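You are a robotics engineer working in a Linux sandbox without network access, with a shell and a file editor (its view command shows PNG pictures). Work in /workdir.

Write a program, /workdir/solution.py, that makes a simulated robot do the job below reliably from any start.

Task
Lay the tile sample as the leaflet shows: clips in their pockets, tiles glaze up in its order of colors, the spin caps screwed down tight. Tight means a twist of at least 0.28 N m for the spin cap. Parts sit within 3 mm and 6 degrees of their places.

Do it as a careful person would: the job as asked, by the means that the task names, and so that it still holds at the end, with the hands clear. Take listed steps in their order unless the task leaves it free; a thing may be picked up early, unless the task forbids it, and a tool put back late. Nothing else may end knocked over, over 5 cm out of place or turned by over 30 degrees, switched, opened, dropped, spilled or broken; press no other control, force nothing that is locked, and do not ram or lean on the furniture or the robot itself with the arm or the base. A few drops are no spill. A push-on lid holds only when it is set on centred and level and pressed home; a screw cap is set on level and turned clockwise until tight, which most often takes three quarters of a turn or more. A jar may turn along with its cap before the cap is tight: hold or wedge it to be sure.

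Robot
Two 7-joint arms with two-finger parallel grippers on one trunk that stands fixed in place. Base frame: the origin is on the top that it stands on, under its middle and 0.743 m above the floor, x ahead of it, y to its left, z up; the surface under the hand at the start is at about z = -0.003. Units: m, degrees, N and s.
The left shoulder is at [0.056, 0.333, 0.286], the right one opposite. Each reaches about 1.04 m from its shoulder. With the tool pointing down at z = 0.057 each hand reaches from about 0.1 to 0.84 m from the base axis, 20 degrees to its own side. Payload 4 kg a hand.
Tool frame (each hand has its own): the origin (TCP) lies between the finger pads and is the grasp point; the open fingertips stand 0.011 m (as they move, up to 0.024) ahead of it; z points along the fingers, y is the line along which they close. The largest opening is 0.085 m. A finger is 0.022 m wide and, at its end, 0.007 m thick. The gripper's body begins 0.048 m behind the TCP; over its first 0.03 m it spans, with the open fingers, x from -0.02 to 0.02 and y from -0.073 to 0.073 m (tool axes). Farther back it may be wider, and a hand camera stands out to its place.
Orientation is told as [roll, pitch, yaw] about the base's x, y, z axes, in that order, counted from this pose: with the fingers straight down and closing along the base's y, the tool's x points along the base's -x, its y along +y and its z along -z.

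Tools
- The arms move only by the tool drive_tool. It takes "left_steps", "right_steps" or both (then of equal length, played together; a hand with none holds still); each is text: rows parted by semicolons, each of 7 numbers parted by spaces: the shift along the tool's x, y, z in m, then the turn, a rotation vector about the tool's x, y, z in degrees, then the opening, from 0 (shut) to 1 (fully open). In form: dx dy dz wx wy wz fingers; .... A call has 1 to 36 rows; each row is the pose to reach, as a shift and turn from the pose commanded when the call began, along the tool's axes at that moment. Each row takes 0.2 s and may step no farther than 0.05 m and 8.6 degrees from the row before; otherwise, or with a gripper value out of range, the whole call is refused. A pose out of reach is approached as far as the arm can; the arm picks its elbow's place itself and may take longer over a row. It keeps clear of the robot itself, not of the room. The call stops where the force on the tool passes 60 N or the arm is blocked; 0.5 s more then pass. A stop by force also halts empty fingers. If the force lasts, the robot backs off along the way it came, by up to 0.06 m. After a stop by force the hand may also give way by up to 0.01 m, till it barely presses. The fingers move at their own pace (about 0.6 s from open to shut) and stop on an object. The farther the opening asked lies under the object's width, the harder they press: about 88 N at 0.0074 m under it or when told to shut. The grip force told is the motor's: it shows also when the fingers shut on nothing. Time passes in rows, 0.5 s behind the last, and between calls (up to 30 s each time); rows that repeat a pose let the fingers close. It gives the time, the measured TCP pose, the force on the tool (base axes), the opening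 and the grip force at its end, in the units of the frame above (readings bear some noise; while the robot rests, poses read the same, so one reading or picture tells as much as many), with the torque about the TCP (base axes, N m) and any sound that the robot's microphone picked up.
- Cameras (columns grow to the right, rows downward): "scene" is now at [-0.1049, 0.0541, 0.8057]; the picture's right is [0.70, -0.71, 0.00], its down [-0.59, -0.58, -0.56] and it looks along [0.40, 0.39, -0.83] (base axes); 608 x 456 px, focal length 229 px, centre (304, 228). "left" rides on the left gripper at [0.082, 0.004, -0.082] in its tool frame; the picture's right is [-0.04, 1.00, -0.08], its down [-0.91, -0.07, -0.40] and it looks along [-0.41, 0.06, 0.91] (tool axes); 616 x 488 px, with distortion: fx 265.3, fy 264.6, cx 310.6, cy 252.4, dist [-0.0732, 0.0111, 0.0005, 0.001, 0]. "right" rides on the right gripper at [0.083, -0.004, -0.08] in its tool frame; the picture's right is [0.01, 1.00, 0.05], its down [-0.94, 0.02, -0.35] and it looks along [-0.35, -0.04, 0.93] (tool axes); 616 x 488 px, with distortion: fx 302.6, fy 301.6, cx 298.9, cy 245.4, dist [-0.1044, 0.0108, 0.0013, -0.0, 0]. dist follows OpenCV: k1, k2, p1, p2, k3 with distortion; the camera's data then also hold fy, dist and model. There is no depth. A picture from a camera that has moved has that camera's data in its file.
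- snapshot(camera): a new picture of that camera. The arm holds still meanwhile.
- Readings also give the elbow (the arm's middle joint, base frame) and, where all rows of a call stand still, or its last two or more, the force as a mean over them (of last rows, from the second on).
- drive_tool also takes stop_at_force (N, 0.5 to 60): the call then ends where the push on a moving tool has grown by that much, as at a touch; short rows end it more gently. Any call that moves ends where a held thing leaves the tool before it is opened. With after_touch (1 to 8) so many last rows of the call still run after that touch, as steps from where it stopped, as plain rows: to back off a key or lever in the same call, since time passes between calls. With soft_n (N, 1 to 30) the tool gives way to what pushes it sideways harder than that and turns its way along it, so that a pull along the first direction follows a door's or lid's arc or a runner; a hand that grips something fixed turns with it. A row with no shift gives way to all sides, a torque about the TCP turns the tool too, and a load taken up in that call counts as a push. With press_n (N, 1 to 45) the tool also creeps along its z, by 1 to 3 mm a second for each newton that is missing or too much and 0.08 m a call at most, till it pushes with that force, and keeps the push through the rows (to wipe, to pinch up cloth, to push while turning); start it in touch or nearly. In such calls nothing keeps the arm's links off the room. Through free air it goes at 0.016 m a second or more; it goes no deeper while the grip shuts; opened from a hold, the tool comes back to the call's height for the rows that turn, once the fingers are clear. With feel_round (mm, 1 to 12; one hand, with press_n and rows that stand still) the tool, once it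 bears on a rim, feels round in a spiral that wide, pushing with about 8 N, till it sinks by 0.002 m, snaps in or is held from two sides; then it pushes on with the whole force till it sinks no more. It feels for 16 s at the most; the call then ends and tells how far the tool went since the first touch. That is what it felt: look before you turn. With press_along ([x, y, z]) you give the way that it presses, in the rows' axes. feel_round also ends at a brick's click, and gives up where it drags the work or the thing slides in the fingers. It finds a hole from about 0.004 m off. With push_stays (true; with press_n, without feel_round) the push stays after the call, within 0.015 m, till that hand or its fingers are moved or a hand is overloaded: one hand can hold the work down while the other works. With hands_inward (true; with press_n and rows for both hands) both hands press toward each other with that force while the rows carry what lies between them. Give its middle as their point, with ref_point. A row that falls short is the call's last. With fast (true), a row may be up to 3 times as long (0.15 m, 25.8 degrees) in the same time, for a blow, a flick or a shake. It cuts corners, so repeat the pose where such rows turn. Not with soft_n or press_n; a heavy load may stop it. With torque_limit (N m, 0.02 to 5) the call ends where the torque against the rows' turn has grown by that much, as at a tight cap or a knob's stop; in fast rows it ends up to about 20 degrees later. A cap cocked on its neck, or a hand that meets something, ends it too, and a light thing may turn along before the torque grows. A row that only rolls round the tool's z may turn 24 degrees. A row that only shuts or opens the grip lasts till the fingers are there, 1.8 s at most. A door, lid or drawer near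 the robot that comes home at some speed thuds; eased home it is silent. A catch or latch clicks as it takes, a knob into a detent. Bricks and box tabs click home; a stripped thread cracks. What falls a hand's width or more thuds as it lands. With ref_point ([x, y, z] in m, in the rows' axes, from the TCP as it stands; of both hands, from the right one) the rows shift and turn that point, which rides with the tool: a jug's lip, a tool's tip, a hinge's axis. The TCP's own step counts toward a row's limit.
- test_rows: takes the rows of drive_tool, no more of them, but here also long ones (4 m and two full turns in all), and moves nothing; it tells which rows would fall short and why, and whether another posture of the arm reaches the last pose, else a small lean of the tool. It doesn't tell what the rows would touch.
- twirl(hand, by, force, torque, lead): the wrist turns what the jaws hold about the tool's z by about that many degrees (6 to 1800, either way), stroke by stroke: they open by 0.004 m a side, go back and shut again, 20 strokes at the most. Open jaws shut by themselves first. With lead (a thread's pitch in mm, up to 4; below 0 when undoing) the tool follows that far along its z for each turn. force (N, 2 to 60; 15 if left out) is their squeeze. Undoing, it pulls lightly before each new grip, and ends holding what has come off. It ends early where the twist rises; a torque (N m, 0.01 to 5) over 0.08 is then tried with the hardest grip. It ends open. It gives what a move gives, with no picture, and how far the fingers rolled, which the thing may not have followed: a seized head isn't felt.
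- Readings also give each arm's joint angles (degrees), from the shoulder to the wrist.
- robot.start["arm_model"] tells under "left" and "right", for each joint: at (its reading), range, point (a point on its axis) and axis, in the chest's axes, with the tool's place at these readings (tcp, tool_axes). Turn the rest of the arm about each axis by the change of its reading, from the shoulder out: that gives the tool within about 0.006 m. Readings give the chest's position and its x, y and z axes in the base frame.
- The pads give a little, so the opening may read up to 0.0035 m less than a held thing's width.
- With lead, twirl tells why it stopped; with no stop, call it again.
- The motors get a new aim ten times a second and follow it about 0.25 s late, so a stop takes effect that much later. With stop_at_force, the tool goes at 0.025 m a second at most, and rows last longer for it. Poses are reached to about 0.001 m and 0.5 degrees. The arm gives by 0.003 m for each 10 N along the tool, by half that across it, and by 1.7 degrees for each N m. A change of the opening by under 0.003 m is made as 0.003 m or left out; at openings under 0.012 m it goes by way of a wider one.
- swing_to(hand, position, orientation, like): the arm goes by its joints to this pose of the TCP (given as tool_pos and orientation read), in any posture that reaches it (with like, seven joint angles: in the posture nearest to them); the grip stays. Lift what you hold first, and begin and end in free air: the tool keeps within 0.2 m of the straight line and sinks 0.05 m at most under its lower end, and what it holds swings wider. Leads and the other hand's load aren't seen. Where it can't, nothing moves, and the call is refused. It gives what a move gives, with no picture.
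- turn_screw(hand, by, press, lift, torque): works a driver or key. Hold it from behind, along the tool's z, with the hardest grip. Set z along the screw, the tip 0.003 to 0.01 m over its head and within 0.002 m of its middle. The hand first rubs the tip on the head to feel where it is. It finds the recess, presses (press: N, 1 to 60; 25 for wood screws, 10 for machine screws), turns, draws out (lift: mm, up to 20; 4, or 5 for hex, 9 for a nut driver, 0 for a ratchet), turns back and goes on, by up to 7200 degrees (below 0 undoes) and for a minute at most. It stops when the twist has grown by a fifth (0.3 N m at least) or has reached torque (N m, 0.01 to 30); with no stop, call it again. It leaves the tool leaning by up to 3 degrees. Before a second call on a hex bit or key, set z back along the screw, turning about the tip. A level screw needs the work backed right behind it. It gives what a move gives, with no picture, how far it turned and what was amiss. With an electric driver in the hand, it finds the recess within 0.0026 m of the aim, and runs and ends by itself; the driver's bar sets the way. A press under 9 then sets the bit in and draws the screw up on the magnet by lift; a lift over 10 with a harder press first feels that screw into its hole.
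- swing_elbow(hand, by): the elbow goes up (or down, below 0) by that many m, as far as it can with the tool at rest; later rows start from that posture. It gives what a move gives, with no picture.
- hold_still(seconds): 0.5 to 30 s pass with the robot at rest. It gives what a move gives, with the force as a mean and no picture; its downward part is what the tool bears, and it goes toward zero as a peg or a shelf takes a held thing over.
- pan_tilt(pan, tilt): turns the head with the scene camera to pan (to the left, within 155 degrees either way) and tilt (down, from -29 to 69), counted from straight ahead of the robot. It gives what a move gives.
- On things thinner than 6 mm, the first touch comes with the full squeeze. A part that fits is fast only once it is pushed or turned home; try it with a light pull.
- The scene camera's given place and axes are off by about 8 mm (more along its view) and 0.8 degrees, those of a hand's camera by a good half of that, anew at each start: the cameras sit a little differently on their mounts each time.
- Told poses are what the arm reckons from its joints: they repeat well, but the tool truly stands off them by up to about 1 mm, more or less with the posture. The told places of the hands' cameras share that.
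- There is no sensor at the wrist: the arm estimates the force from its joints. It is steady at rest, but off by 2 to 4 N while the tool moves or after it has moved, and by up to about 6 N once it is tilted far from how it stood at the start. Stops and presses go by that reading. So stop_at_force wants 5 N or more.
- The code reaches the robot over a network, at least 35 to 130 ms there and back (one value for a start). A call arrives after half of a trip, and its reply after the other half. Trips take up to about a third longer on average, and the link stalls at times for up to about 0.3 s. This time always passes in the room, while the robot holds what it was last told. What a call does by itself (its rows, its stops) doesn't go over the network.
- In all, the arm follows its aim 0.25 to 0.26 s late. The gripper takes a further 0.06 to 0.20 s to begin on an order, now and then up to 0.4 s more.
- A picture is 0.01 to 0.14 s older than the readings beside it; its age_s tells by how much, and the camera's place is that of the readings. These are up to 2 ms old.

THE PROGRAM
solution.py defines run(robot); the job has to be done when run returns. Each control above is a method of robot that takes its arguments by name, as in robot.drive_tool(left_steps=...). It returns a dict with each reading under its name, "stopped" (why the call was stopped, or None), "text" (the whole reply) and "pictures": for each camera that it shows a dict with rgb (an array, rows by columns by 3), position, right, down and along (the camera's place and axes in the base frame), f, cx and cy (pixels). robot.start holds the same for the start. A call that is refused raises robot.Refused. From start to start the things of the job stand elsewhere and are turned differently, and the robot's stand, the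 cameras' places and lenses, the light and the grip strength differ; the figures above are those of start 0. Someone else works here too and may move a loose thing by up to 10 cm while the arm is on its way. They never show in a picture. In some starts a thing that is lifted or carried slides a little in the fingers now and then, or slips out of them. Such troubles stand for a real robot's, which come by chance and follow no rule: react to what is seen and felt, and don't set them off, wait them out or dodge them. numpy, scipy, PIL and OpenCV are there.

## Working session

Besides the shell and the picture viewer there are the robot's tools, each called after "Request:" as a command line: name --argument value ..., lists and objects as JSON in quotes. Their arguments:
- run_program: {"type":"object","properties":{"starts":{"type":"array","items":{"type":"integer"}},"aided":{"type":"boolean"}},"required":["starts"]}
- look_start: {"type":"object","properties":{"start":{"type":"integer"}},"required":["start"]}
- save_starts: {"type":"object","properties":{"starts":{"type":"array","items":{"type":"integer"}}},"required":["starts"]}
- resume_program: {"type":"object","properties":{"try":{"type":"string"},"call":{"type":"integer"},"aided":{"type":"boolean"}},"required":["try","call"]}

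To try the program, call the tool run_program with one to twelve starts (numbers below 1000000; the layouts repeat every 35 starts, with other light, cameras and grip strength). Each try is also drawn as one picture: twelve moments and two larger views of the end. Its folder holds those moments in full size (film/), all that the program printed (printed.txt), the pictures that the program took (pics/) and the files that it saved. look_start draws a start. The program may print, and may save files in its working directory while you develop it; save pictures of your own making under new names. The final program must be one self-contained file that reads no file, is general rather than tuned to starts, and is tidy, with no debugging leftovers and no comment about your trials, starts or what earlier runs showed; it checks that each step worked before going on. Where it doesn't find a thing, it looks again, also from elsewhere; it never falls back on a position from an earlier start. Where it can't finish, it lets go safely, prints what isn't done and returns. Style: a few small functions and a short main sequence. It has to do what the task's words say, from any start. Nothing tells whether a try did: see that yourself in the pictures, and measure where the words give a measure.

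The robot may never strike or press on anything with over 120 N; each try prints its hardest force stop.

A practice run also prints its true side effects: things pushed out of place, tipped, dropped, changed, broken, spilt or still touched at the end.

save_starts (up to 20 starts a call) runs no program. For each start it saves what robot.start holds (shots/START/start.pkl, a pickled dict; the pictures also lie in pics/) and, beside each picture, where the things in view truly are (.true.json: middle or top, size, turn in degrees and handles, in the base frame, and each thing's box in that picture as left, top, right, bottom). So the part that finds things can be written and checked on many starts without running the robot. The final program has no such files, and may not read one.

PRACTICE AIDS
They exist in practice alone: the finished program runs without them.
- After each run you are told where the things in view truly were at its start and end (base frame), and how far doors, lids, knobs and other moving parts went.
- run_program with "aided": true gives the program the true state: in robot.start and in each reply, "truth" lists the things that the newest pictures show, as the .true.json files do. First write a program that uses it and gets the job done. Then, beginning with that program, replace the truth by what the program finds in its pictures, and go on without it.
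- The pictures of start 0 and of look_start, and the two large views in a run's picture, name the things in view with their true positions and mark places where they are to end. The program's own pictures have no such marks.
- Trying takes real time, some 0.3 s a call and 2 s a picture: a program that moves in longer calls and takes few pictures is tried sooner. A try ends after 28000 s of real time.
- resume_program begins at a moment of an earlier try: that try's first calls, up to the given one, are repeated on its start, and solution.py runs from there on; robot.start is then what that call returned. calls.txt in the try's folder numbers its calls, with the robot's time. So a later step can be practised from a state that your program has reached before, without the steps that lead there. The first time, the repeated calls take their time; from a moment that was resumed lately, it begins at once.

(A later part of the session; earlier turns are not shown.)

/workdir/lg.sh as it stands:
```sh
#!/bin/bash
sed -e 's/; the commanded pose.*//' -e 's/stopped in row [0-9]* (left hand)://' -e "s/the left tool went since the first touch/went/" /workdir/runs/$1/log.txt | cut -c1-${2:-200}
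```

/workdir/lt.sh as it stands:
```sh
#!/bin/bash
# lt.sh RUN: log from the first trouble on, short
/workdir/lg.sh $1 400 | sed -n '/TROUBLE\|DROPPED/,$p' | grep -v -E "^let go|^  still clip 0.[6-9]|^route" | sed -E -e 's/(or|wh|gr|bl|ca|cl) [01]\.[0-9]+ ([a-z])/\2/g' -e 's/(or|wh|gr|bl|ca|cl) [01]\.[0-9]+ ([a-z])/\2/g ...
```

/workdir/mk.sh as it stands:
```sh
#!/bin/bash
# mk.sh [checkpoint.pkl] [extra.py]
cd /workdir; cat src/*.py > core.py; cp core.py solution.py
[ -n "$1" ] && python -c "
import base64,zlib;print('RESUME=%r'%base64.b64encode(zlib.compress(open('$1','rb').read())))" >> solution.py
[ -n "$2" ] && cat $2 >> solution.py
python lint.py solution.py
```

```bash
cd /workdir; cat /tmp/bash_jobs.1000/69cc42ad2d1a/rc /tmp/bash_jobs.1000/69cc42ad2d1a/stderr; ps aux | grep t21 | head; cat o1.txt o2.txt
```

```text
0
agent     9587  0.0  0.0   4320  2680 ?        S    13:46   0:00 grep t21
0 cl 0.2/0.4(-5) cl 1.0/2.6(25) cl 5.2/8.8(30) gr 0.0/0.2(-0) wh 0.3/0.7(10) or 4.3/5.5(20) bl 1.1/4.0(25) ca 0.0/0.1(0) ca 0.4/1.0(15) ca 0.4/1.4(15) 40s 3506
10 cl 0.1/0.2(-0) cl 0.1/0.2(-0) cl 0.1/0.3(5) gr 0.1/0.2(-0) wh 0.1/0.2(-0) or 0.8/1.1(10) bl 3.0/6.0(35) ca 0.0/0.2(5) ca 0.0/0.2(-5) ca 0.0/0.2(-5) 40s 9180
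16 cl 0.2/0.5(10) cl 1.6/2.7(20) cl 2.2/5.3(35) gr 0.1/0.2(-0) wh 0.0/0.2(-0) or 0.0/0.2(5) bl 0.5/2.3(15) ca 0.0/0.1(0) ca 1.3/1.6(10) ca 1.2/2.8(25) 34s 4648
2 cl 0.0/0.1(-0) cl 0.1/0.2(-0) cl 0.7/1.3(-15) gr 0.0/0.1(-0) STAGE wh 3.6/8.0(30) wh 0.1/0.2(-0) or 1.1/1.7(15) bl 0.1/0.2(-0) ca 0.0/0.1(-0) ca 0.2/0.3(5) ca 0.2/0.5(-10) 47s 10302
30 cl 1.3/2.9(25) cl 2.2/4.4(30) cl 5.3/9.1(35) gr 0.5/0.7(-5) wh 0.0/0.1(-0) or 0.2/0.4(5) bl 0.5/1.6(15) ca 0.0/0.1(0) ca 1.1/1.7(15) ca 2.8/3.4(15) 37s 3648
32 cl 0.0/0.2(-0) cl 1.5/2.6(20) cl 1.2/2.8(25) gr 0.1/0.3(5) wh 0.1/0.3(5) or 0.1/0.3(5) bl 0.3/1.3(10) ca 0.0/0.1(-0) ca 0.0/0.1(-0) ca 1.0/1.1(5) 46s 4542
4 cl 0.0/0.1(-0) cl 0.1/0.3(-5) cl 3.2/3.5(10) gr 2.7/4.9(30) wh 1.4/2.4(20) or 0.1/0.3(5) bl 0.9/1.2(10) ca 0.0/0.1(0) ca 0.0/0.1(-0) ca 0.0/0.2(-5) 32s 7388
6 cl 0.0/0.1(-0) cl 0.0/0.1(-0) cl 0.1/0.2(-0) DRAG gr 0.8/3.6(20) gr 0.4/0.5(5) wh 0.1/0.2(-0) or 0.3/0.4(5) bl 0.3/0.4(5) ca 0.0/0.1(0) ca 0.1/0.2(0) ca 0.4/0.7(-10) 44s 9527
7 cl 0.1/0.2(-0) cl 0.1/0.2(-5) cl 0.1/0.3(5) gr 0.1/0.3(5) STAGE wh 3.9/8.9(35) wh 0.3/0.4(-0) or 0.1/0.2(-0) bl 0.1/0.2(-0) ca 0.0/0.1(-0) ca 0.0/0.1(-0) ca 0.0/0.1(-0) 46s 9813
9 cl 0.1/0.2(-0) cl 0.7/1.4(15) cl 1.6/3.2(25) gr 0.1/0.3(5) wh 0.4/1.1(15) or 0.4/2.2(15) bl 1.6/5.3(30) ca 0.0/0.1(0) ca 0.1/0.3(5) ca 2.3/6.7(35) 45s 4473
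12 cl 0.1/0.2(-0) cl 0.1/0.2(-0) cl 0.2/0.5(10) gr 0.8/1.4(15) STAGE wh 3.3/8.2(35) wh 0.1/0.2(-0) or 0.2/0.2(-0) bl 0.1/0.2(-0) ca 0.0/0.1(-0) ca 0.0/0.2(-5) ca 0.7/1.0(-10) 46s 6177
13 cl 0.1/0.2(-0) cl 0.0/0.2(-5) cl 1.0/1.1(5) gr 1.0/2.1(20) wh 0.1/0.2(-0) or 0.2/0.3(5) bl 2.5/2.8(10) ca 0.0/0.1(0) ca 0.0/0.1(-0) ca 0.0/0.1(0) 37s 5823
14 cl 0.1/0.3(5) cl 0.0/0.2(-0) cl 3.2/3.4(10) gr 0.1/0.3(5) wh 1.5/2.5(20) or 0.2/1.3(-5) bl 0.8/2.3(20) ca 0.0/0.1(0) ca 0.0/0.1(-0) ca 2.0/5.5(30) 48s 4907
15 cl 0.1/0.3(5) cl 0.1/0.2(-0) cl 2.2/4.4(30) gr 1.3/2.4(20) wh 0.1/0.3(5) or 0.1/0.2(-0) bl 0.8/1.9(20) ca 0.0/0.1(0) ca 0.0/0.1(-0) ca 0.6/0.9(10) 36s 4302
17 cl 0.1/0.3(-0) cl 2.2/4.5(30) cl 2.9/5.9(35) gr 0.1/0.2(-0) wh 0.2/0.3(-0) or 1.6/2.6(20) bl 0.5/1.2(15) ca 0.0/0.1(-0) ca 0.0/0.1(-0) ca 1.0/2.0(20) 35s 5511
18 cl 0.0/0.1(-0) cl 0.1/0.1(-0) cl 0.1/0.2(-0) gr 2.9/4.4(25) wh 0.2/0.3(-0) or 0.3/0.6(10) bl 0.1/0.2(-0) ca 0.0/0.1(-0) ca 0.0/0.1(0) ca 0.9/1.2(-10) 36s 6730
20 cl 0.0/0.2(-0) cl 0.4/0.6(5) cl 1.8/3.4(25) gr 0.1/0.2(-0) wh 0.1/0.2(-0) or 0.1/0.2(-0) bl 0.4/1.1(15) ca 0.0/0.1(-0) ca 0.0/0.1(0) ca 0.5/0.8(10) 32s 2165
22 cl 0.0/0.1(-0) cl 0.6/1.2(-15) cl 4.4/4.5(-0) gr 0.1/0.3(5) wh 0.0/0.1(-0) or 0.7/0.8(5) bl 2.9/6.3(35) ca 0.0/0.1(-0) ca 0.0/0.1(-0) ca 0.1/0.1(-0) 39s 5847
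3 cl 1.3/2.4(20) cl 1.8/4.0(30) cl 5.4/9.8(35) gr 0.0/0.2(-0) wh 0.1/0.2(-0) or 0.4/1.6(15) bl 5.6/9.9(40) ca 0.0/0.1(-0) ca 0.0/0.2(5) ca 0.4/1.3(10) 45s 4046
30 cl 1.3/2.9(25) cl 2.2/4.4(30) cl 5.4/9.2(35) gr 0.5/0.7(-5) wh 0.0/0.1(-0) or 0.2/0.4(5) bl 0.5/1.6(15) ca 0.0/0.1(0) ca 1.0/1.4(10) ca 2.5/3.1(15) 41s 3835
32 cl 0.0/0.2(-0) cl 1.5/2.6(20) cl 1.2/2.8(25) gr 0.1/0.3(5) wh 0.1/0.3(5) or 0.1/0.3(5) bl 0.3/1.3(10) ca 0.0/0.1(-0) ca 0.0/0.1(-0) ca 1.1/1.4(10) 48s 4688
33 cl 0.0/0.2(-0) cl 0.2/0.6(10) cl 3.7/4.3(15) gr 0.1/0.3(5) wh 0.1/0.2(-0) or 0.3/1.7(10) bl 2.9/6.6(30) ca 0.0/0.1(0) ca 0.1/0.3(5) ca 2.1/5.6(30) 50s 3336
37 cl 0.0/0.1(-0) cl 0.1/0.2(-0) cl 0.6/1.2(-15) gr 0.0/0.1(-0) STAGE wh 3.6/8.0(30) wh 0.1/0.2(-0) or 1.1/1.7(15) bl 0.1/0.2(-0) ca 0.0/0.1(0) ca 0.1/0.3(5) ca 0.2/0.5(-10) 54s 9660
19 cl 0.0/0.1(-0) cl 1.3/1.9(15) STAGE cl 1.5/5.5(-30) cl 0.0/0.2(-0) gr 0.1/0.2(-0) wh 0.3/0.5(5) STAGE or 2.3/6.2(30) or 0.0/0.1(-0) DRAG bl 1.5/4.9(25) bl 0.9/1.2(10) ca 0.0/0.1(-0) ca 0.0/0.1(-0) ca 0.0/0.2(-0) 53s 7472
```

```bash
cd /workdir && ./mk.sh "" x_drop.py
```

```text
(no output)
```

Request:
run_program --starts '[26,27,29,31,34,19,3,6]' --aided true

```text
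start 26: the program ran to its end; ended at 1908 s after 1258 calls; force stops 0; side effects: sb blue was dropped, not set down; picture: runs/035_start26/film.png
truly, at the start (base frame, m): green sample tile middle [0.112, 0.226, 0.005], turned 12.0 degrees; white sample tile middle [0.208, 0.355, 0.005], turned 175.0 degrees; orange sample tile middle [0.366, 0.296, 0.005], turned -117.0 degrees; blue sample tile middle [0.529, 0.397, 0.005], turned 8.0 degrees; leveling clip middle [0.172, -0.092, 0.021], turned 121.0 degrees; leveling clip middle [0.197, -0.151, 0.021], turned 156.0 degrees; leveling clip middle [0.197, -0.037, 0.021], turned 155.0 degrees; spin cap middle [0.327, -0.117, 0.012], turned -90.0 degrees; spin cap middle [0.133, 0.03, 0.012], turned -161.0 degrees; spin cap middle [0.397, -0.035, 0.012], turned 104.0 degrees; tile leaflet middle [0.568, 0.118, 0.129], turned -86.0 degrees; gooseneck spout middle [0.419, -0.269, 0.107], turned -177.0 degrees; soap pump middle [0.318, -0.306, 0.045], turned -157.0 degrees
truly, at the end (base frame, m): green sample tile middle [0.367, 0.131, 0.018], turned -87.0 degrees; white sample tile middle [0.316, 0.127, 0.018], turned 93.0 degrees; orange sample tile middle [0.266, 0.125, 0.018], turned 92.0 degrees; blue sample tile middle [0.216, 0.123, 0.018], turned -87.0 degrees; leveling clip middle [0.339, 0.167, 0.033], turned 90.0 degrees; leveling clip middle [0.239, 0.162, 0.033], turned 93.0 degrees; leveling clip middle [0.293, 0.089, 0.033], turned 93.0 degrees; spin cap middle [0.327, -0.117, 0.012], turned -90.0 degrees; spin cap middle [0.133, 0.03, 0.012], turned -161.0 degrees; spin cap middle [0.339, 0.167, 0.049], turned 93.0 degrees; tile leaflet middle [0.568, 0.118, 0.129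], turned -86.0 degrees
Looking again, as dropped 3.
Looking again, as dropped 2.
Looking again, as the white tile is not where it was.
Looking again, as there is no clear way for the hand.
Looking again, as there is no clear way for the hand.
Looking again, as dropped 1.
Looking again, as there is no way to fetch the part.
Looking again, as dropped 0.
Looking again, as END.
Not in place: cap, cap, cap

start 27: the program ran to its end; ended at 1775 s after 1388 calls; force stops 0; side effects: none; picture: runs/035_start27/film.png
truly, at the start (base frame, m): green sample tile middle [0.374, 0.244, -0.003], turned -60.0 degrees; white sample tile middle [0.482, 0.266, -0.003], turned -95.0 degrees; orange sample tile middle [0.162, 0.281, -0.003], turned -91.0 degrees; blue sample tile middle [0.241, 0.238, -0.003], turned -95.0 degrees; leveling clip middle [0.239, -0.069, 0.014], turned -2.0 degrees; leveling clip middle [0.243, -0.192, 0.014], turned 125.0 degrees; leveling clip middle [0.423, -0.242, 0.014], turned 52.0 degrees; spin cap middle [0.368, -0.27, 0.004], turned 134.0 degrees; spin cap middle [0.357, -0.169, 0.004], turned -140.0 degrees; spin cap middle [0.267, -0.263, 0.004], turned 106.0 degrees; gooseneck spout middle [0.445, -0.369, 0.1], turned 177.0 degrees; tile leaflet middle [0.626, 0.049, 0.128], turned -91.0 degrees; soap pump middle [0.341, -0.396, 0.037], turned -163.0 degrees; blue valve cartridge middle [0.278, -0.415, 0.031], turned -93.0 degrees; red valve cartridge middle [0.218, -0.412, 0.031], turned -93.0 degrees
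truly, at the end (base frame, m): 
Looking again, as stopped in row 7 (left hand): the held thing left the tool; the commanded pose is now the measured one.
Looking again, as stopped in row 7 (left hand): the held thing left the tool; the commanded pose is now the measured one.
Looking again, as stopped in row 19 (left hand): the held thing left the tool; the commanded pose is now the measured one.
Looking again, as dropped 2.
Looking again, as stopped in row 5 (left hand): the held thing left the tool; the commanded pose is now the measured one.
Looking again, as stopped in row 7 (left hand): the held thing left the tool; the commanded pose is now the measured one.
Looking again, as dropped 1.
Looking again, as stopped in row 1 (left hand): the held thing left the tool; the commanded pose is now the measured one.
Looking again, as dropped 0.
Looking again, as END.
Not in place: cap, cap, cap

start 29: the program ran to its end; ended at 1353 s after 892 calls; force stops 0; side effects: none; picture: runs/035_start29/film.png
truly, at the start (base frame, m): green sample tile middle [0.217, 0.333, -0.002], turned -80.0 degrees; white sample tile middle [0.315, 0.29, -0.002], turned -86.0 degrees; orange sample tile middle [0.381, 0.365, -0.002], turned 103.0 degrees; blue sample tile middle [-0.004, 0.158, -0.002], turned 153.0 degrees; leveling clip middle [0.142, 0.053, 0.017], turned -91.0 degrees; leveling clip middle [0.163, 0.245, 0.017], turned 106.0 degrees; leveling clip middle [0.305, -0.073, 0.017], turned 97.0 degrees; spin cap middle [0.211, -0.123, 0.007], turned 167.0 degrees; spin cap middle [0.333, -0.191, 0.007], turned 179.0 degrees; spin cap middle [0.411, -0.083, 0.007], turned 10.0 degrees; gooseneck spout middle [0.435, -0.289, 0.1], turned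 -176.0 degrees; tile leaflet middle [0.577, 0.111, 0.123], turned -86.0 degrees; soap pump middle [0.335, -0.328, 0.038], turned -156.0 degrees
truly, at the end (base frame, m): green sample tile middle [0.299, 0.167, 0.017], turned -99.0 degrees; white sample tile middle [0.315, 0.29, -0.002], turned -86.0 degrees; orange sample tile middle [0.381, 0.365, -0.002], turned 103.0 degrees; blue sample tile middle [-0.004, 0.158, -0.002], turned 153.0 degrees; leveling clip middle [0.302, 0.062, 0.03], turned -86.0 degrees; leveling clip middle [0.239, 0.143, 0.03], turned 94.0 degrees; leveling clip middle [0.358, 0.148, 0.033], turned 63.0 degrees; spin cap middle [0.211, -0.123, 0.007], turned 167.0 degrees; spin cap middle [0.333, -0.191, 0.007], turned 179.0 degrees; spin cap middle [0.411, -0.083, 0.007], turned 10.0 degrees; tile leaflet middle [0.577, 0.111, 0.123], turned -86.0 degrees; bonnet nut middle [0.176, -0.469, 0.001], turned -111.0 degrees
Looking again, as dropped 3.
Looking again, as there is no way to fetch the part.
Looking again, as there is no way to fetch the part.
Looking again, as the clip is not where it was.
Looking again, as dropped 2.
Looking again, as the clip is not in its seat.
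Looking again, as the clip is not in its seat.
Looking again, as the clip is not in its seat.
Not in place: clip, green tile, white tile, orange tile, blue tile, cap, cap, cap

start 31: the program ran to its end; ended at 1455 s after 1233 calls; force stops 0; side effects: none; picture: runs/035_start31/film.png
truly, at the start (base frame, m): green sample tile middle [0.443, 0.432, 0.0], turned -72.0 degrees; white sample tile middle [0.242, 0.453, 0.0], turned -92.0 degrees; orange sample tile middle [0.529, 0.497, 0.0], turned -96.0 degrees; blue sample tile middle [0.337, 0.469, 0.0], turned 89.0 degrees; leveling clip middle [0.34, 0.033, 0.018], turned 36.0 degrees; leveling clip middle [0.295, 0.149, 0.018], turned 6.0 degrees; leveling clip middle [0.184, 0.276, 0.018], turned -172.0 degrees; spin cap middle [0.09, 0.191, 0.008], turned -2.0 degrees; spin cap middle [0.417, 0.069, 0.008], turned -167.0 degrees; spin cap middle [0.227, -0.02, 0.008], turned -75.0 degrees; gooseneck spout middle [0.457, -0.154, 0.103], turned 176.0 degrees; soap pump middle [0.352, -0.179, 0.041], turned -164.0 degrees; blue valve cartridge middle [0.289, -0.195, 0.035], turned -94.0 degrees; red valve cartridge middle [0.229, -0.191, 0.035], turned -94.0 degrees; tile leaflet middle [0.653, 0.223, 0.128], turned -94.0 degrees
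truly, at the end (base frame, m): green sample tile middle [0.457, 0.249, 0.015], turned -94.0 degrees; white sample tile middle [0.405, 0.252, 0.015], turned -92.0 degrees; orange sample tile middle [0.35, 0.256, 0.015], turned -95.0 degrees; blue sample tile middle [0.299, 0.259, 0.015], turned 86.0 degrees; leveling clip middle [0.375, 0.215, 0.03], turned -94.0 degrees; leveling clip middle [0.433, 0.289, 0.03], turned -97.0 degrees; leveling clip middle [0.328, 0.298, 0.03], turned 86.0 degrees; spin cap middle [0.09, 0.191, 0.008], turned -2.0 degrees; spin cap middle [0.417, 0.069, 0.008], turned -167.0 degrees; spin cap middle [0.433, 0.289, 0.047], turned -30.0 degrees; tile leaflet middle [0.653, 0.223, 0.128], turned -94.0 degrees; spout ring middle [0.204, -0.731, 0.006], turned -94.0 degrees; trim bell middle [0.294, -0.737, 0.012], turned -94.0 degrees; trim bell middle [0.384, -0.744, 0.012], turned -94.0 degrees
Looking again, as dropped 3.
Looking again, as dropped 2.
Looking again, as the orange tile is not where it was.
Looking again, as dropped 1.
Looking again, as dropped 0.
Looking again, as END.
Not in place: cap, cap, cap

start 34: the program ran to its end; ended at 2586 s after 2859 calls; force stops 1, the hardest at 67 N; side effects: none; picture: runs/035_start34/film.png
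truly, at the start (base frame, m): green sample tile middle [0.385, 0.556, 0.002], turned 90.0 degrees; white sample tile middle [0.08, 0.528, 0.002], turned -123.0 degrees; orange sample tile middle [0.307, 0.56, 0.002], turned 96.0 degrees; blue sample tile middle [0.452, 0.546, 0.002], turned 90.0 degrees; leveling clip middle [0.221, 0.007, 0.02], turned 168.0 degrees; leveling clip middle [0.43, 0.126, 0.02], turned 79.0 degrees; leveling clip middle [0.176, 0.139, 0.02], turned 66.0 degrees; spin cap middle [0.332, 0.185, 0.01], turned -16.0 degrees; spin cap middle [0.133, 0.222, 0.01], turned 34.0 degrees; spin cap middle [0.083, 0.132, 0.01], turned 108.0 degrees; gooseneck spout middle [0.441, -0.061, 0.104], turned 180.0 degrees; soap pump middle [0.338, -0.093, 0.042], turned -160.0 degrees; blue valve cartridge middle [0.276, -0.114, 0.036], turned -90.0 degrees; red valve cartridge middle [0.216, -0.114, 0.036], turned -90.0 degrees; tile leaflet middle [0.606, 0.327, 0.126], turned -90.0 degrees; bonnet nut middle [0.264, -0.235, 0.005], turned -99.0 degrees
truly, at the end (base frame, m): green sample tile middle [0.415, 0.341, 0.017], turned 90.0 degrees; white sample tile middle [0.358, 0.341, 0.017], turned 91.0 degrees; orange sample tile middle [0.304, 0.341, 0.017], turned 90.0 degrees; blue sample tile middle [0.249, 0.341, 0.017], turned -90.0 degrees; leveling clip middle [0.387, 0.381, 0.033], turned -92.0 degrees; leveling clip middle [0.332, 0.3, 0.033], turned 91.0 degrees; leveling clip middle [0.277, 0.381, 0.033], turned -90.0 degrees; spin cap middle [0.387, 0.381, 0.052], turned 26.0 degrees; spin cap middle [0.133, 0.222, 0.01], turned 34.0 degrees; spin cap middle [0.083, 0.132, 0.01], turned 108.0 degrees; tile leaflet middle [0.606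, 0.327, 0.126], turned -90.0 degrees; spout ring middle [0.229, -0.654, 0.007], turned -90.0 degrees; trim bell middle [0.319, -0.654, 0.014], turned -90.0 degrees; trim bell middle [0.409, -0.655, 0.014], turned -90.0 degrees
Looking again, as dropped 3.
Looking again, as dropped 2.
Looking again, as the clip does not sink into its pocket.
Looking again, as stopped in row 1 (left hand): the force on the tool passed its limit at 67 N (the readings are from after the stop); the commanded pose is now the measured one.
Looking again, as stopped in row 13 (left hand): the held thing left the tool; the commanded pose is now the measured one.
Looking again, as the clip does not sink into its pocket.
Looking again, as the clip does not sink into its pocket.
Looking again, as stopped in row 9 (left hand): the held thing left the tool; the commanded pose is now the measured one.
Looking again, as dropped 1.
Looking again, as dropped 0.
Looking again, as END.
Not in place: cap, cap, cap

start 19: the program ran to its end; ended at 1434 s after 1051 calls; force stops 0; side effects: none; picture: runs/035_start19/film.png
truly, at the start (base frame, m): green sample tile middle [0.424, 0.39, 0.0], turned -74.0 degrees; white sample tile middle [0.332, 0.332, 0.0], turned -88.0 degrees; orange sample tile middle [0.244, 0.362, 0.0], turned 97.0 degrees; blue sample tile middle [0.1, 0.187, 0.0], turned -111.0 degrees; leveling clip middle [0.199, -0.012, 0.017], turned 115.0 degrees; leveling clip middle [0.091, -0.05, 0.017], turned -79.0 degrees; leveling clip middle [0.405, -0.155, 0.017], turned 147.0 degrees; spin cap middle [0.287, -0.102, 0.007], turned 18.0 degrees; spin cap middle [0.105, -0.148, 0.007], turned 165.0 degrees; spin cap middle [0.21, -0.076, 0.007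], turned 110.0 degrees; tile leaflet middle [0.601, 0.071, 0.127], turned -84.0 degrees; gooseneck spout middle [0.466, -0.275, 0.103], turned -175.0 degrees; soap pump middle [0.366, -0.315, 0.04], turned -155.0 degrees; blue valve cartridge middle [0.306, -0.342, 0.034], turned -85.0 degrees; red valve cartridge middle [0.246, -0.346, 0.034], turned -85.0 degrees
truly, at the end (base frame, m): green sample tile middle [0.4, 0.122, 0.013], turned -85.0 degrees; white sample tile middle [0.35, 0.118, 0.013], turned 95.0 degrees; orange sample tile middle [0.3, 0.114, 0.013], turned -85.0 degrees; blue sample tile middle [0.25, 0.11, 0.013], turned -85.0 degrees; leveling clip middle [0.371, 0.157, 0.028], turned 93.0 degrees; leveling clip middle [0.328, 0.08, 0.028], turned -85.0 degrees; leveling clip middle [0.272, 0.15, 0.028], turned 95.0 degrees; spin cap middle [0.364, 0.057, 0.03], turned 62.0 degrees; spin cap middle [0.371, 0.157, 0.041], turned 176.0 degrees; spin cap middle [0.21, -0.076, 0.007], turned 110.0 degrees; tile leaflet middle [0.601, 0.071, 0.127], turned -84.0 degrees; bonnet nut middle [0.318, -0.443, 0.003], turned -77.0 degrees
Looking again, as the clip is not where it was.
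Looking again, as dropped 3.
Looking again, as dropped 2.
Looking again, as dropped 1.
Looking again, as dropped 0.
Looking again, as END.
Not in place: cap, cap, cap

start 3: the program ran to its end; ended at 1420 s after 980 calls; force stops 0; side effects: none; picture: runs/035_start3/film.png
truly, at the start (base frame, m): green sample tile middle [0.309, 0.639, 0.001], turned -101.0 degrees; white sample tile middle [0.417, 0.589, 0.001], turned -76.0 degrees; orange sample tile middle [0.145, 0.566, 0.001], turned 0.0 degrees; blue sample tile middle [0.05, 0.452, 0.001], turned 9.0 degrees; leveling clip middle [0.116, 0.263, 0.02], turned -164.0 degrees; leveling clip middle [0.189, 0.213, 0.02], turned 90.0 degrees; leveling clip middle [0.182, 0.305, 0.02], turned -155.0 degrees; spin cap middle [0.307, 0.151, 0.01], turned 142.0 degrees; spin cap middle [0.317, 0.211, 0.01], turned 120.0 degrees; spin cap middle [0.463, 0.143, 0.01], turned 59.0 degrees; gooseneck spout middle [0.473, -0.004, 0.103], turned -175.0 degrees; soap pump middle [0.374, -0.045, 0.041], turned -155.0 degrees; blue valve cartridge middle [0.314, -0.072, 0.035], turned -85.0 degrees; red valve cartridge middle [0.254, -0.078, 0.035], turned -85.0 degrees; bonnet nut middle [0.226, -0.188, 0.004], turned -59.0 degrees
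truly, at the end (base frame, m): green sample tile middle [0.412, 0.394, 0.016], turned -85.0 degrees; white sample tile middle [0.356, 0.389, 0.016], turned -84.0 degrees; orange sample tile middle [0.3, 0.383, 0.016], turned 96.0 degrees; blue sample tile middle [0.244, 0.378, 0.016], turned -85.0 degrees; leveling clip middle [0.268, 0.422, 0.033], turned -85.0 degrees; leveling clip middle [0.332, 0.344, 0.033], turned 96.0 degrees; leveling clip middle [0.38, 0.433, 0.033], turned -87.0 degrees; spin cap middle [0.38, 0.433, 0.048], turned 169.0 degrees; spin cap middle [0.472, 0.434, 0.013], turned -27.0 degrees; spin cap middle [0.463, 0.143, 0.01], turned 59.0 degrees; tile leaflet middle [0.601, 0.393, 0.135], turned -85.0 degrees; spout ring middle [0.318, -0.614, 0.006], turned -85.0 degrees; trim bell middle [0.408, -0.606, 0.013], turned -85.0 degrees
Looking again, as stopped in row 9 (left hand): the held thing left the tool; the commanded pose is now the measured one.
Looking again, as dropped 3.
Looking again, as dropped 2.
Looking again, as dropped 1.
Looking again, as dropped 0.
Looking again, as END.
Not in place: cap, cap, cap

start 6: the program ran to its end; ended at 1497 s after 1210 calls; force stops 0; side effects: none; picture: runs/035_start6/film.png
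truly, at the start (base frame, m): green sample tile middle [0.103, 0.061, 0.004], turned 71.0 degrees; white sample tile middle [0.372, 0.157, 0.004], turned -99.0 degrees; orange sample tile middle [0.262, 0.192, 0.004], turned 178.0 degrees; blue sample tile middle [0.466, 0.234, 0.004], turned 76.0 degrees; leveling clip middle [0.258, -0.142, 0.021], turned 129.0 degrees; leveling clip middle [0.354, -0.174, 0.021], turned 42.0 degrees; leveling clip middle [0.291, -0.207, 0.021], turned 136.0 degrees; spin cap middle [0.04, -0.192, 0.011], turned -113.0 degrees; spin cap middle [0.188, -0.161, 0.011], turned 97.0 degrees; spin cap middle [0.401, -0.241, 0.011], turned 51.0 degrees; tile leaflet middle [0.584, -0.027, 0.133], turned -95.0 degrees; gooseneck spout middle [0.394, -0.414, 0.107], turned 175.0 degrees; soap pump middle [0.289, -0.439, 0.044], turned -165.0 degrees; blue valve cartridge middle [0.225, -0.455, 0.038], turned -95.0 degrees
truly, at the end (base frame, m): green sample tile middle [0.392, -0.012, 0.018], turned 85.0 degrees; white sample tile middle [0.342, -0.008, 0.018], turned -94.0 degrees; orange sample tile middle [0.292, -0.004, 0.018], turned 85.0 degrees; blue sample tile middle [0.24, 0.0, 0.018], turned -95.0 degrees; leveling clip middle [0.37, 0.028, 0.032], turned 83.0 degrees; leveling clip middle [0.269, 0.036, 0.032], turned 86.0 degrees; leveling clip middle [0.314, -0.044, 0.032], turned 85.0 degrees; spin cap middle [0.37, 0.028, 0.051], turned 171.0 degrees; spin cap middle [0.379, -0.04, 0.035], turned 5.0 degrees; spin cap middle [0.401, -0.241, 0.011], turned 51.0 degrees; tile leaflet middle [0.584, -0.027, 0.133], turned -95.0 degrees; gooseneck spout middle [0.394, -0.414, 0.107], turned 175.0 degrees; soap pump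 middle [0.289, -0.439, 0.044], turned -165.0 degrees; bonnet nut middle [0.136, -0.576, 0.007], turned -52.0 degrees; blue valve cartridge middle [0.225, -0.455, 0.038], turned -95.0 degrees; red valve cartridge middle [0.166, -0.45, 0.038], turned -95.0 degrees
Looking again, as dropped 3.
Looking again, as dropped 2.
Looking again, as the clip is not in its seat.
Looking again, as dropped 1.
Looking again, as dropped 0.
Looking again, as END.
Not in place: cap, cap, cap
```

```bash
cd /workdir; ./mk.sh; cp -r src src_v35; grep -c "SWING REF" runs/035*/log.txt | tr '\n' ' '; echo; ./lt.sh 035_start29 200; echo ------; ./lt.sh 035_start34 150 | head -90
```

```text
runs/035_start19/log.txt:0 runs/035_start26/log.txt:0 runs/035_start27/log.txt:0 runs/035_start29/log.txt:0 runs/035_start3/log.txt:0 runs/035_start31/log.txt:0 runs/035_start34/log.txt:0 runs/035_start6/log.txt:0 
DROPPED clip [-56.7 42.3 57.9 -0.0 0.1 90.0]
TROUBLE dropped 3 390.1
parts bl 0.99 cl 0.70 [ 234. 152.2 25.5 51.8 -115.5 -95.3] ca 0.96
 unreachable 0
TROUBLE there is no way to fetch the part 493.9
parts bl 0.99 cl 0.72 [ 233.9 152.1 25.9 51.3 -115.7 -95.1] ca 0.95
 unreachable 0
TROUBLE there is no way to fetch the part 618.7
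parts bl 0.99 cl 0.71 [ 234.7 151.3 27. 52.2 -116.7 -94.4] ca 0.97
PLAN fetch clip STAGE 17.7 28.4 w 0.0295 pitch 65 [-52.5 311.3 39.4 6.3 5.4 11.0] [-56.0 513.5 22.7 26.0 -3.1 6.3] 707.3
 seen clip 0.67 [0.1 -0.4 -0.9 0.1 0.3 -0.3]
 seen clip 0.64 [0.0 -0.2 -0.2 0.1 -0.7 0.0]
 gripped 0.0295 0.0295 [0.2 0.2 -0.1 0.1 0.2 0.2] [-1.2, 0.9, -0.3]
 held? 0.39 0.0295
 held 0.39 [1.3 -0.1 1.4 0.0 -3.4 0.1] 1.6 0.0295 
PLAN fetch clip STAGE 8.0 11.8 w 0.0132 pitch 65 [-82.0 286.1 23.0 52.0 33.9 -26.5] [-47.4 585.1 38.8 37.4 -17.0 22.2] 744.5
 seen clip 0.74 [0.6 0.7 0.9 0.2 0.2 1.0]
 seen clip 0.77 [0.1 0.4 2.2 0.7 0.2 -0.0]
 gripped 0.0135 0.0132 [-0.2 0.3 -0.1 0.0 0.0 0.1] [1.9, -0.1, 0.3]
 held 1.0 [-2.0 -0.1 4.5 0.2 -4.5 -0.2] 7.4 0.0135 SLID
PLAN fetch clip final 0.1 0.2 w 0.0026 pitch 5 [-60.4 498.2 36.9 -39.6 3.2 3.9] [-49.9 281.8 57.9 -36.3 3.0 4.0] 788.5
 seen clip 0.33 [-0.6 -3.4 0.0 0.0 0.0 1.7]
TROUBLE the clip is not where it was 794.5
parts bl 0.99 ca 0.96
PLAN fetch clip final 0.7 1.7 w 0.0026 pitch 20 [-64.4 571.2 38.3 -34.2 11.2 16.6] [-57.8 351.5 59.4 -28.3 9.5 17.6] 898.2
 seen clip 0.88 [-0.0 -0.6 0.0 0.0 -0.0 0.1]
 seen clip 0.89 [-0.1 0.2 0.0 -0.0 0.0 -0.1]
 gripped 0.0032 0.0026 [-0.2 -0.1 -0.2 -0.0 -0.0 0.1] [-0.6, -0.3, 1.3]
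 held 0.92 [1.8 -0.0 -0.7 0.0 -0.9 0.0] 2.0 0.0032 
 held 0.88 [2.8 0.1 -0.7 -0.1 -2.7 0.1] 3.0 0.0032 
 press {} [2.1 3.8 2.1 0.3 -0.2 0.4] [-0.6, -0.3, 7.7]
 press {} [-1.5 -0.5 1.8 0.2 0.1 0.3] [-1.1, 0.2, 8.3]
 press {'feel_round': 2} [1.0 0.6 -0.7 -0.9 -0.1 0.2] [3.9, -0.9, 5.2]
 AFTER clip 0.78 [0.7 0.6 -0.3 0.3 0.6 0.2]
PLAN fetch green tile final 5.7 7.9 w 0.0526 pitch 30 [-42.2 257.0 21.8 -37.1 18.1 23.9] [-49.9 521.3 45.3 -36.2 17.7 24.2] 969.4
 seen green tile 0.95 [-0.2 -0.9 0.0 0.0 -0.0 -0.6]
 seen white tile 0.83 [1.6 -0.0 -0.1 -0.0 -0.0 -0.0]
 gripped 0.0527 0.0526 [0.1 0.1 0.3 -0.2 0.1 0.2] [0.7, 1.1, 1.1]
 held 0.9 [2.0 0.2 -0.5 -0.2 -1.1 -0.3] 2.5 0.0527 
DROPPED green tile [39.3 65.1 56.6 0.2 -0.2 90.8]
TROUBLE dropped 2 1000.2
 still clip 0.54 [-1.8 -3.9 0.6 1.7 -0.5 -11.3]
parts gr 0.81 [298.9 168.6 11. 1.7 -0.7 81.4] ca 0.96
 AFTER clip 0.24 [-0.9 0.5 -0.1 1.0 1.5 -0.2]
 AFTER clip 0.33 [-0.4 -0.6 -0.3 2.3 -1.6 -0.3]
 AFTER clip 0.37 [-3.1 -1.0 -0.3 0.9 1.1 1.6]
TROUBLE the clip is not in its seat 1108.5
 still clip 0.51 [-1.4 -4.0 0.4 3.2 -0.8 -7.5]
parts gr 0.84 [298.9 168.2 11.8 1.9 -1.1 81.4] ca 0.95
 AFTER clip 0.27 [-0.9 0.3 -0.0 0.6 1.1 -0.5]
 AFTER clip 0.37 [-0.5 -0.7 -0.3 2.2 -1.7 -0.4]
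 AFTER clip 0.35 [-3.4 -0.4 0.6 2.2 1.6 1.1]
TROUBLE the clip is not in its seat 1243.1
parts gr 0.81 [299.1 168.2 11.8 0.7 -1.4 81.4] ca 0.97
 AFTER clip 0.26 [-0.7 0.5 -0.7 0.9 0.7 -0.7]
 AFTER clip 0.33 [-0.5 -0.2 -0.3 3.2 -1.9 0.6]
 AFTER clip 0.34 [-3.0 -1.1 -0.3 0.8 0.7 0.6]
TROUBLE the clip is not in its seat 1346.0
------
DROPPED clip [61.0 10.9 57.1 0.1 0.0 -97.2]
TROUBLE dropped 3 266.0
parts wh 0.98 ca 0.98 ca 0.96
PLAN fetch clip final 0.1 0.2 w 0.0026 pitch 0 [3.3 337.1 54.5 73.6 0.4 0.1] [8.9 330.5 59.8 80.8 0.0 0.0] 377.4
 seen clip 0.8 [-0.2 -0.4 -0.1 0.1 0.0 0.6]
 seen clip 0.79 [-0.2 -0.3 -0.5 -0.1 0.3 -0.2]
 gripped 0.0032 0.0026 [0.1 0.1 0.3 0.1 0.0 0.2] [-0.8, -1.0, 0.6]
 held 0.96 [-0.9 -0.3 0.6 0.2 1.9 -0.0] 1.3 0.0032 
 held 0.96 [0.6 -0.2 -0.1 0.1 -0.4 -0.0] 0.7 0.0032 
 press {} [3.2 3.6 2.1 -0.1 0.0 -0.3] [-2.0, -0.6, 7.7]
 press {} [-0.2 -0.4 -0.7 -0.1 0.0 -0.3] [0.0, -0.3, 6.3]
 AFTER clip 0.8 [0.4 0.5 -0.4 0.2 -0.2 -0.4]
PLAN fetch clip final 1.5 1.9 w 0.0026 pitch 10 [-21.4 407.9 40.6 99.8 -9.9 -1.7] [-17.6 284.5 61.3 -72.6 9.6 3.0] 422.4
 unreachable (row 16: the arm would meet the robot's body; short by 0.005 m and 90.0 degrees; another posture of the arm re 2
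 seen clip 0.87 [-0.6 -0.6 0.0 0.0 0.0 -0.4]
 seen clip 0.87 [-0.1 0.1 -0.0 0.0 0.0 0.3]
 gripped 0.0032 0.0026 [0.2 -0.3 -0.2 -0.0 0.3 -0.0] [1.1, -1.3, -0.9]
 held 0.97 [0.3 -0.2 0.5 0.1 0.6 0.0] 1.1 0.0032 
 held 0.84 [-0.2 -0.1 -0.0 0.0 0.1 0.0] 0.3 0.0032 
 press {} [3.7 4.6 2.1 0.1 0.1 -0.1] [-1.5, 0.6, 6.6]
 press {} [0.1 0.6 2.2 0.1 0.4 -0.0] [0.2, -1.4, 9.4]
 ! it sank and bears again, or is held from two sides
 press {'feel_round': 2} [1.4 0.4 -0.4 0.4 0.5 0.3] [0.5, 0.6, 7.8]
 AFTER clip 0.82 [-0.4 0.5 -0.6 -0.2 0.1 0.1]
PLAN fetch clip final 0.6 2.5 w 0.0026 pitch 15 [-73.2 278.0 41.1 -41.2 9.9 11.3] [31.9 255.8 61.9 57.9 -12.7 8.0] 490.2
 seen clip 0.89 [0.3 1.3 0.0 -0.0 -0.0 0.2]
 seen clip 0.88 [0.1 0.0 0.0 -0.0 0.0 0.5]
 gripped 0.0032 0.0026 [-0.3 0.1 0.3 0.0 0.1 0.0] [0.2, 0.4, 0.7]
 held 0.89 [1.8 -0.0 1.0 -0.0 -1.9 -0.0] 2.2 0.0032 
NO ROUTE [31.8 255.4 113.7 58.0 -12.6 7.9] (row 27: joint 6, 7 at its end; short by 0.002 m and 23.0 degrees; another posture of t
 held 0.89 [1.9 -0.1 -0.2 0.1 -0.6 -0.0] 1.9 0.0032 
 press {} [4.2 3.0 2.3 0.1 0.0 -0.1] [0.8, -0.7, 8.6]
 press {} [-0.5 -1.2 1.9 -0.2 -0.5 -0.1] [0.3, -1.3, 10.3]
 press {'feel_round': 2} [-1.9 -1.3 -0.5 -0.1 0.0 0.0] [0.2, 0.8, 8.9]
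 AFTER clip 0.76 [-0.7 -0.1 -0.3 -0.1 -0.2 0.1]
PLAN fetch green tile final 0.1 0.3 w 0.0511 pitch 5 [38.1 412.2 23.9 51.8 -3.9 3.1] [6.2 355.9 46.7 83.6 -4.9 0.6] 575.6
 seen green tile 0.96 [-0.1 -0.4 0.0 0.0 0.0 -0.2]
 seen green tile 0.96 [-0.1 -0.1 -0.0 0.0 0.0 -0.1]
 gripped 0.0512 0.0511 [-0.1 0.0 0.3 0.1 -0.1 0.4] [0.7, 0.7, 1.7]
 held 0.99 [-1.2 -0.3 1.0 0.0 0.2 -0.3] 1.7 0.0512 
 held 0.99 [-1.1 -0.3 0.6 0.0 0.1 -0.4] 1.6 0.0512 
 square [0.0 -0.2 12.6 -0.2 0.0 0.1]
 touch [-0.0 -0.1 0.4 -0.2 0.0 0.0] [2.1, -0.2, -0.9]
 AFTER green tile 0.89 [1.4 0.1 0.9 0.1 0.6 0.0]
 probe -0.1 [-0.0 -0.0 0.0]
 probe 0.2 [-0.0 -0.0 0.0]
PLAN fetch white tile final 0.5 1.2 w 0.0511 pitch 15 [76.4 275.2 25.4 -19.9 5.1 14.1] [17.3 313.4 48.0 72.5 -14.3 4.5] 640.0
 seen white tile 1.0 [0.5 -0.8 0.1 -0.0 0.0 0.1]
 seen white tile 1.0 [0.0 0.1 0.1 0.0 0.0 0.0]
 gripped 0.0512 0.0511 [-0.0 -0.1 -0.2 0.1 0.2 -0.0] [-1.2, -0.4, -0.6]
 held 0.84 [0.0 -0.4 0.1 0.2 -0.2 -0.1] 0.7 0.0512 
DROPPED white tile [21.1 21.9 73.5 0.3 -1.0 88.1]
TROUBLE dropped 2 671.8
parts wh 0.81 [349.8 365.5 13.8 2. -0.2 99.7] ca 0.97
 AFTER clip 0.78 [-0.2 3.7 1.0 4.9 0.3 -2.8]
PLAN fetch clip final 0.2 0.5 w 0.0026 pitch 5 [-10.9 301.5 53.5 -82.3 3.9 5.5] [-12.1 277.4 60.7 -78.1 4.9 1.1] 782.1
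 unreachable (row 20: joint 6, 7 at its end; short by 0.002 m and 10.0 degrees; another posture of t 19
 seen clip 0.8 [-0.4 -0.2 0.2 0.4 -0.3 -0.1]
 seen clip 0.81 [-0.0 0.3 0.1 0.2 -0.2 0.8]
 gripped 0.0032 0.0026 [-0.3 -0.2 -0.5 0.1 -0.2 -0.2] [0.3, -0.2, 2.7]
 held 0.81 [0.7 0.1 1.0 -0.0 -0.2 -0.0] 1.2 0.0032 
 held 0.91 [0.6 0.1 1.0 -0.0 0.0 -0.1] 1.2 0.0032 
 press {} [7.6 10.2 5.9 1.9 -0.4 0.4] [3.7, -2.2, 7.8]
 press {} [-0.6 -0.8 5.4 -0.0 -0.2 0.0] [-1.8, 2.4, 8.6]
 press {'feel_round': 2} [1.6 0.8 5.4 0.5 0.1 -1.3] [0.4, -2.0, 6.2]
 press {'feel_round': 4} [0.6 -1.0 5.4 0.3 -0.4 0.2] [-0.7, 0.1, 10.8]
TROUBLE the clip does not sink into its pocket 870.9
PLAN put down clip STAGE 0 0.5 w 0.0032 pitch 5 [-51.5 341.3 40.4 11.5 -1.0 5.1] 875.4
parts wh 0.81 [344. 372.8 14.5 1.9 -1.7 101. ] ca 0.98
PLAN fetch clip final 0.2 0.9 w 0.0026 pitch 10 [-50.6 367.9 40.6 11.4 -2.0 9.8] [5.5 272.8 61.3 84.3 -9.9 1.0] 988.2
 unreachable (row 20: joint 6, 7 at its end; short by 0.001 m and 13.0 degrees; another posture of t 35
 seen clip 0.84 [-1.0 0.3 0.0 -0.0 -0.0 -0.8]
 seen clip 0.81 [-0.3 -0.2 0.0 -0.0 -0.0 0.0]
 gripped 0.0032 0.0026 [-0.4 -0.3 -0.8 0.0 0.1 0.1] [1.7, 0.4, 0.4]
 held 0.94 [0.7 -0.2 0.1 0.2 -0.2 -0.0] 0.7 0.0032 
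 held 0.92 [0.8 -0.2 0.4 0.2 0.5 -0.1] 1.3 0.0032 
 ! the force on the tool passed its limit at 67 N (the readings are from after the stop)
TROUBLE the force on the tool passed its limit at 67 N (the readings are from after the stop)
PLAN put down clip STAGE 0 0.6 w 0.0032 pitch 10 [-60.7 363.0 41.4 0.7 -0.1 9.9] 1039.1
parts wh 0.78 [344.5 372.2 14. 2. -1.1 101.4] ca 0.96
PLAN fetch clip final 0.2 0.9 w 0.0026 pitch 10 [-60.8 363.3 40.6 0.4 -0.1 10.0] [5.5 272.8 61.3 84.3 -9.9 1.0] 1163.6
 unreachable (row 20: joint 6, 7 at its end; short by 0.001 m and 13.0 degrees; another posture of t 35
 seen clip 0.8 [0.7 0.5 0.0 -0.0 0.0 -0.1]
 seen clip 0.84 [0.9 0.1 0.0 -0.0 0.0 -0.0]
 gripped 0.0032 0.0026 [-0.4 0.4 -0.3 0.1 0.0 0.1] [-0.2, -0.6, 0.2]
 held 0.91 [-0.1 -0.0 0.4 0.0 0.6 -0.0] 0.6 0.0032 
 ! the held thing left the tool
TROUBLE the held thing left the tool
parts wh 0.78 [344.5 372.3 14.2 2.1 -1. 101.5] cl 0.65 [306.3 128.8 14.9 5.4 103.4 -1.2] ca 0.97
PLAN fetch clip STAGE 2.5 7.2 w 0.0026 pitch -65 [-25.9 521.9 30.6 22.2 -12.5 36.5] [-40.5 283.4 40.6 -59.5 -24.1 -14.2] 1315.3
```

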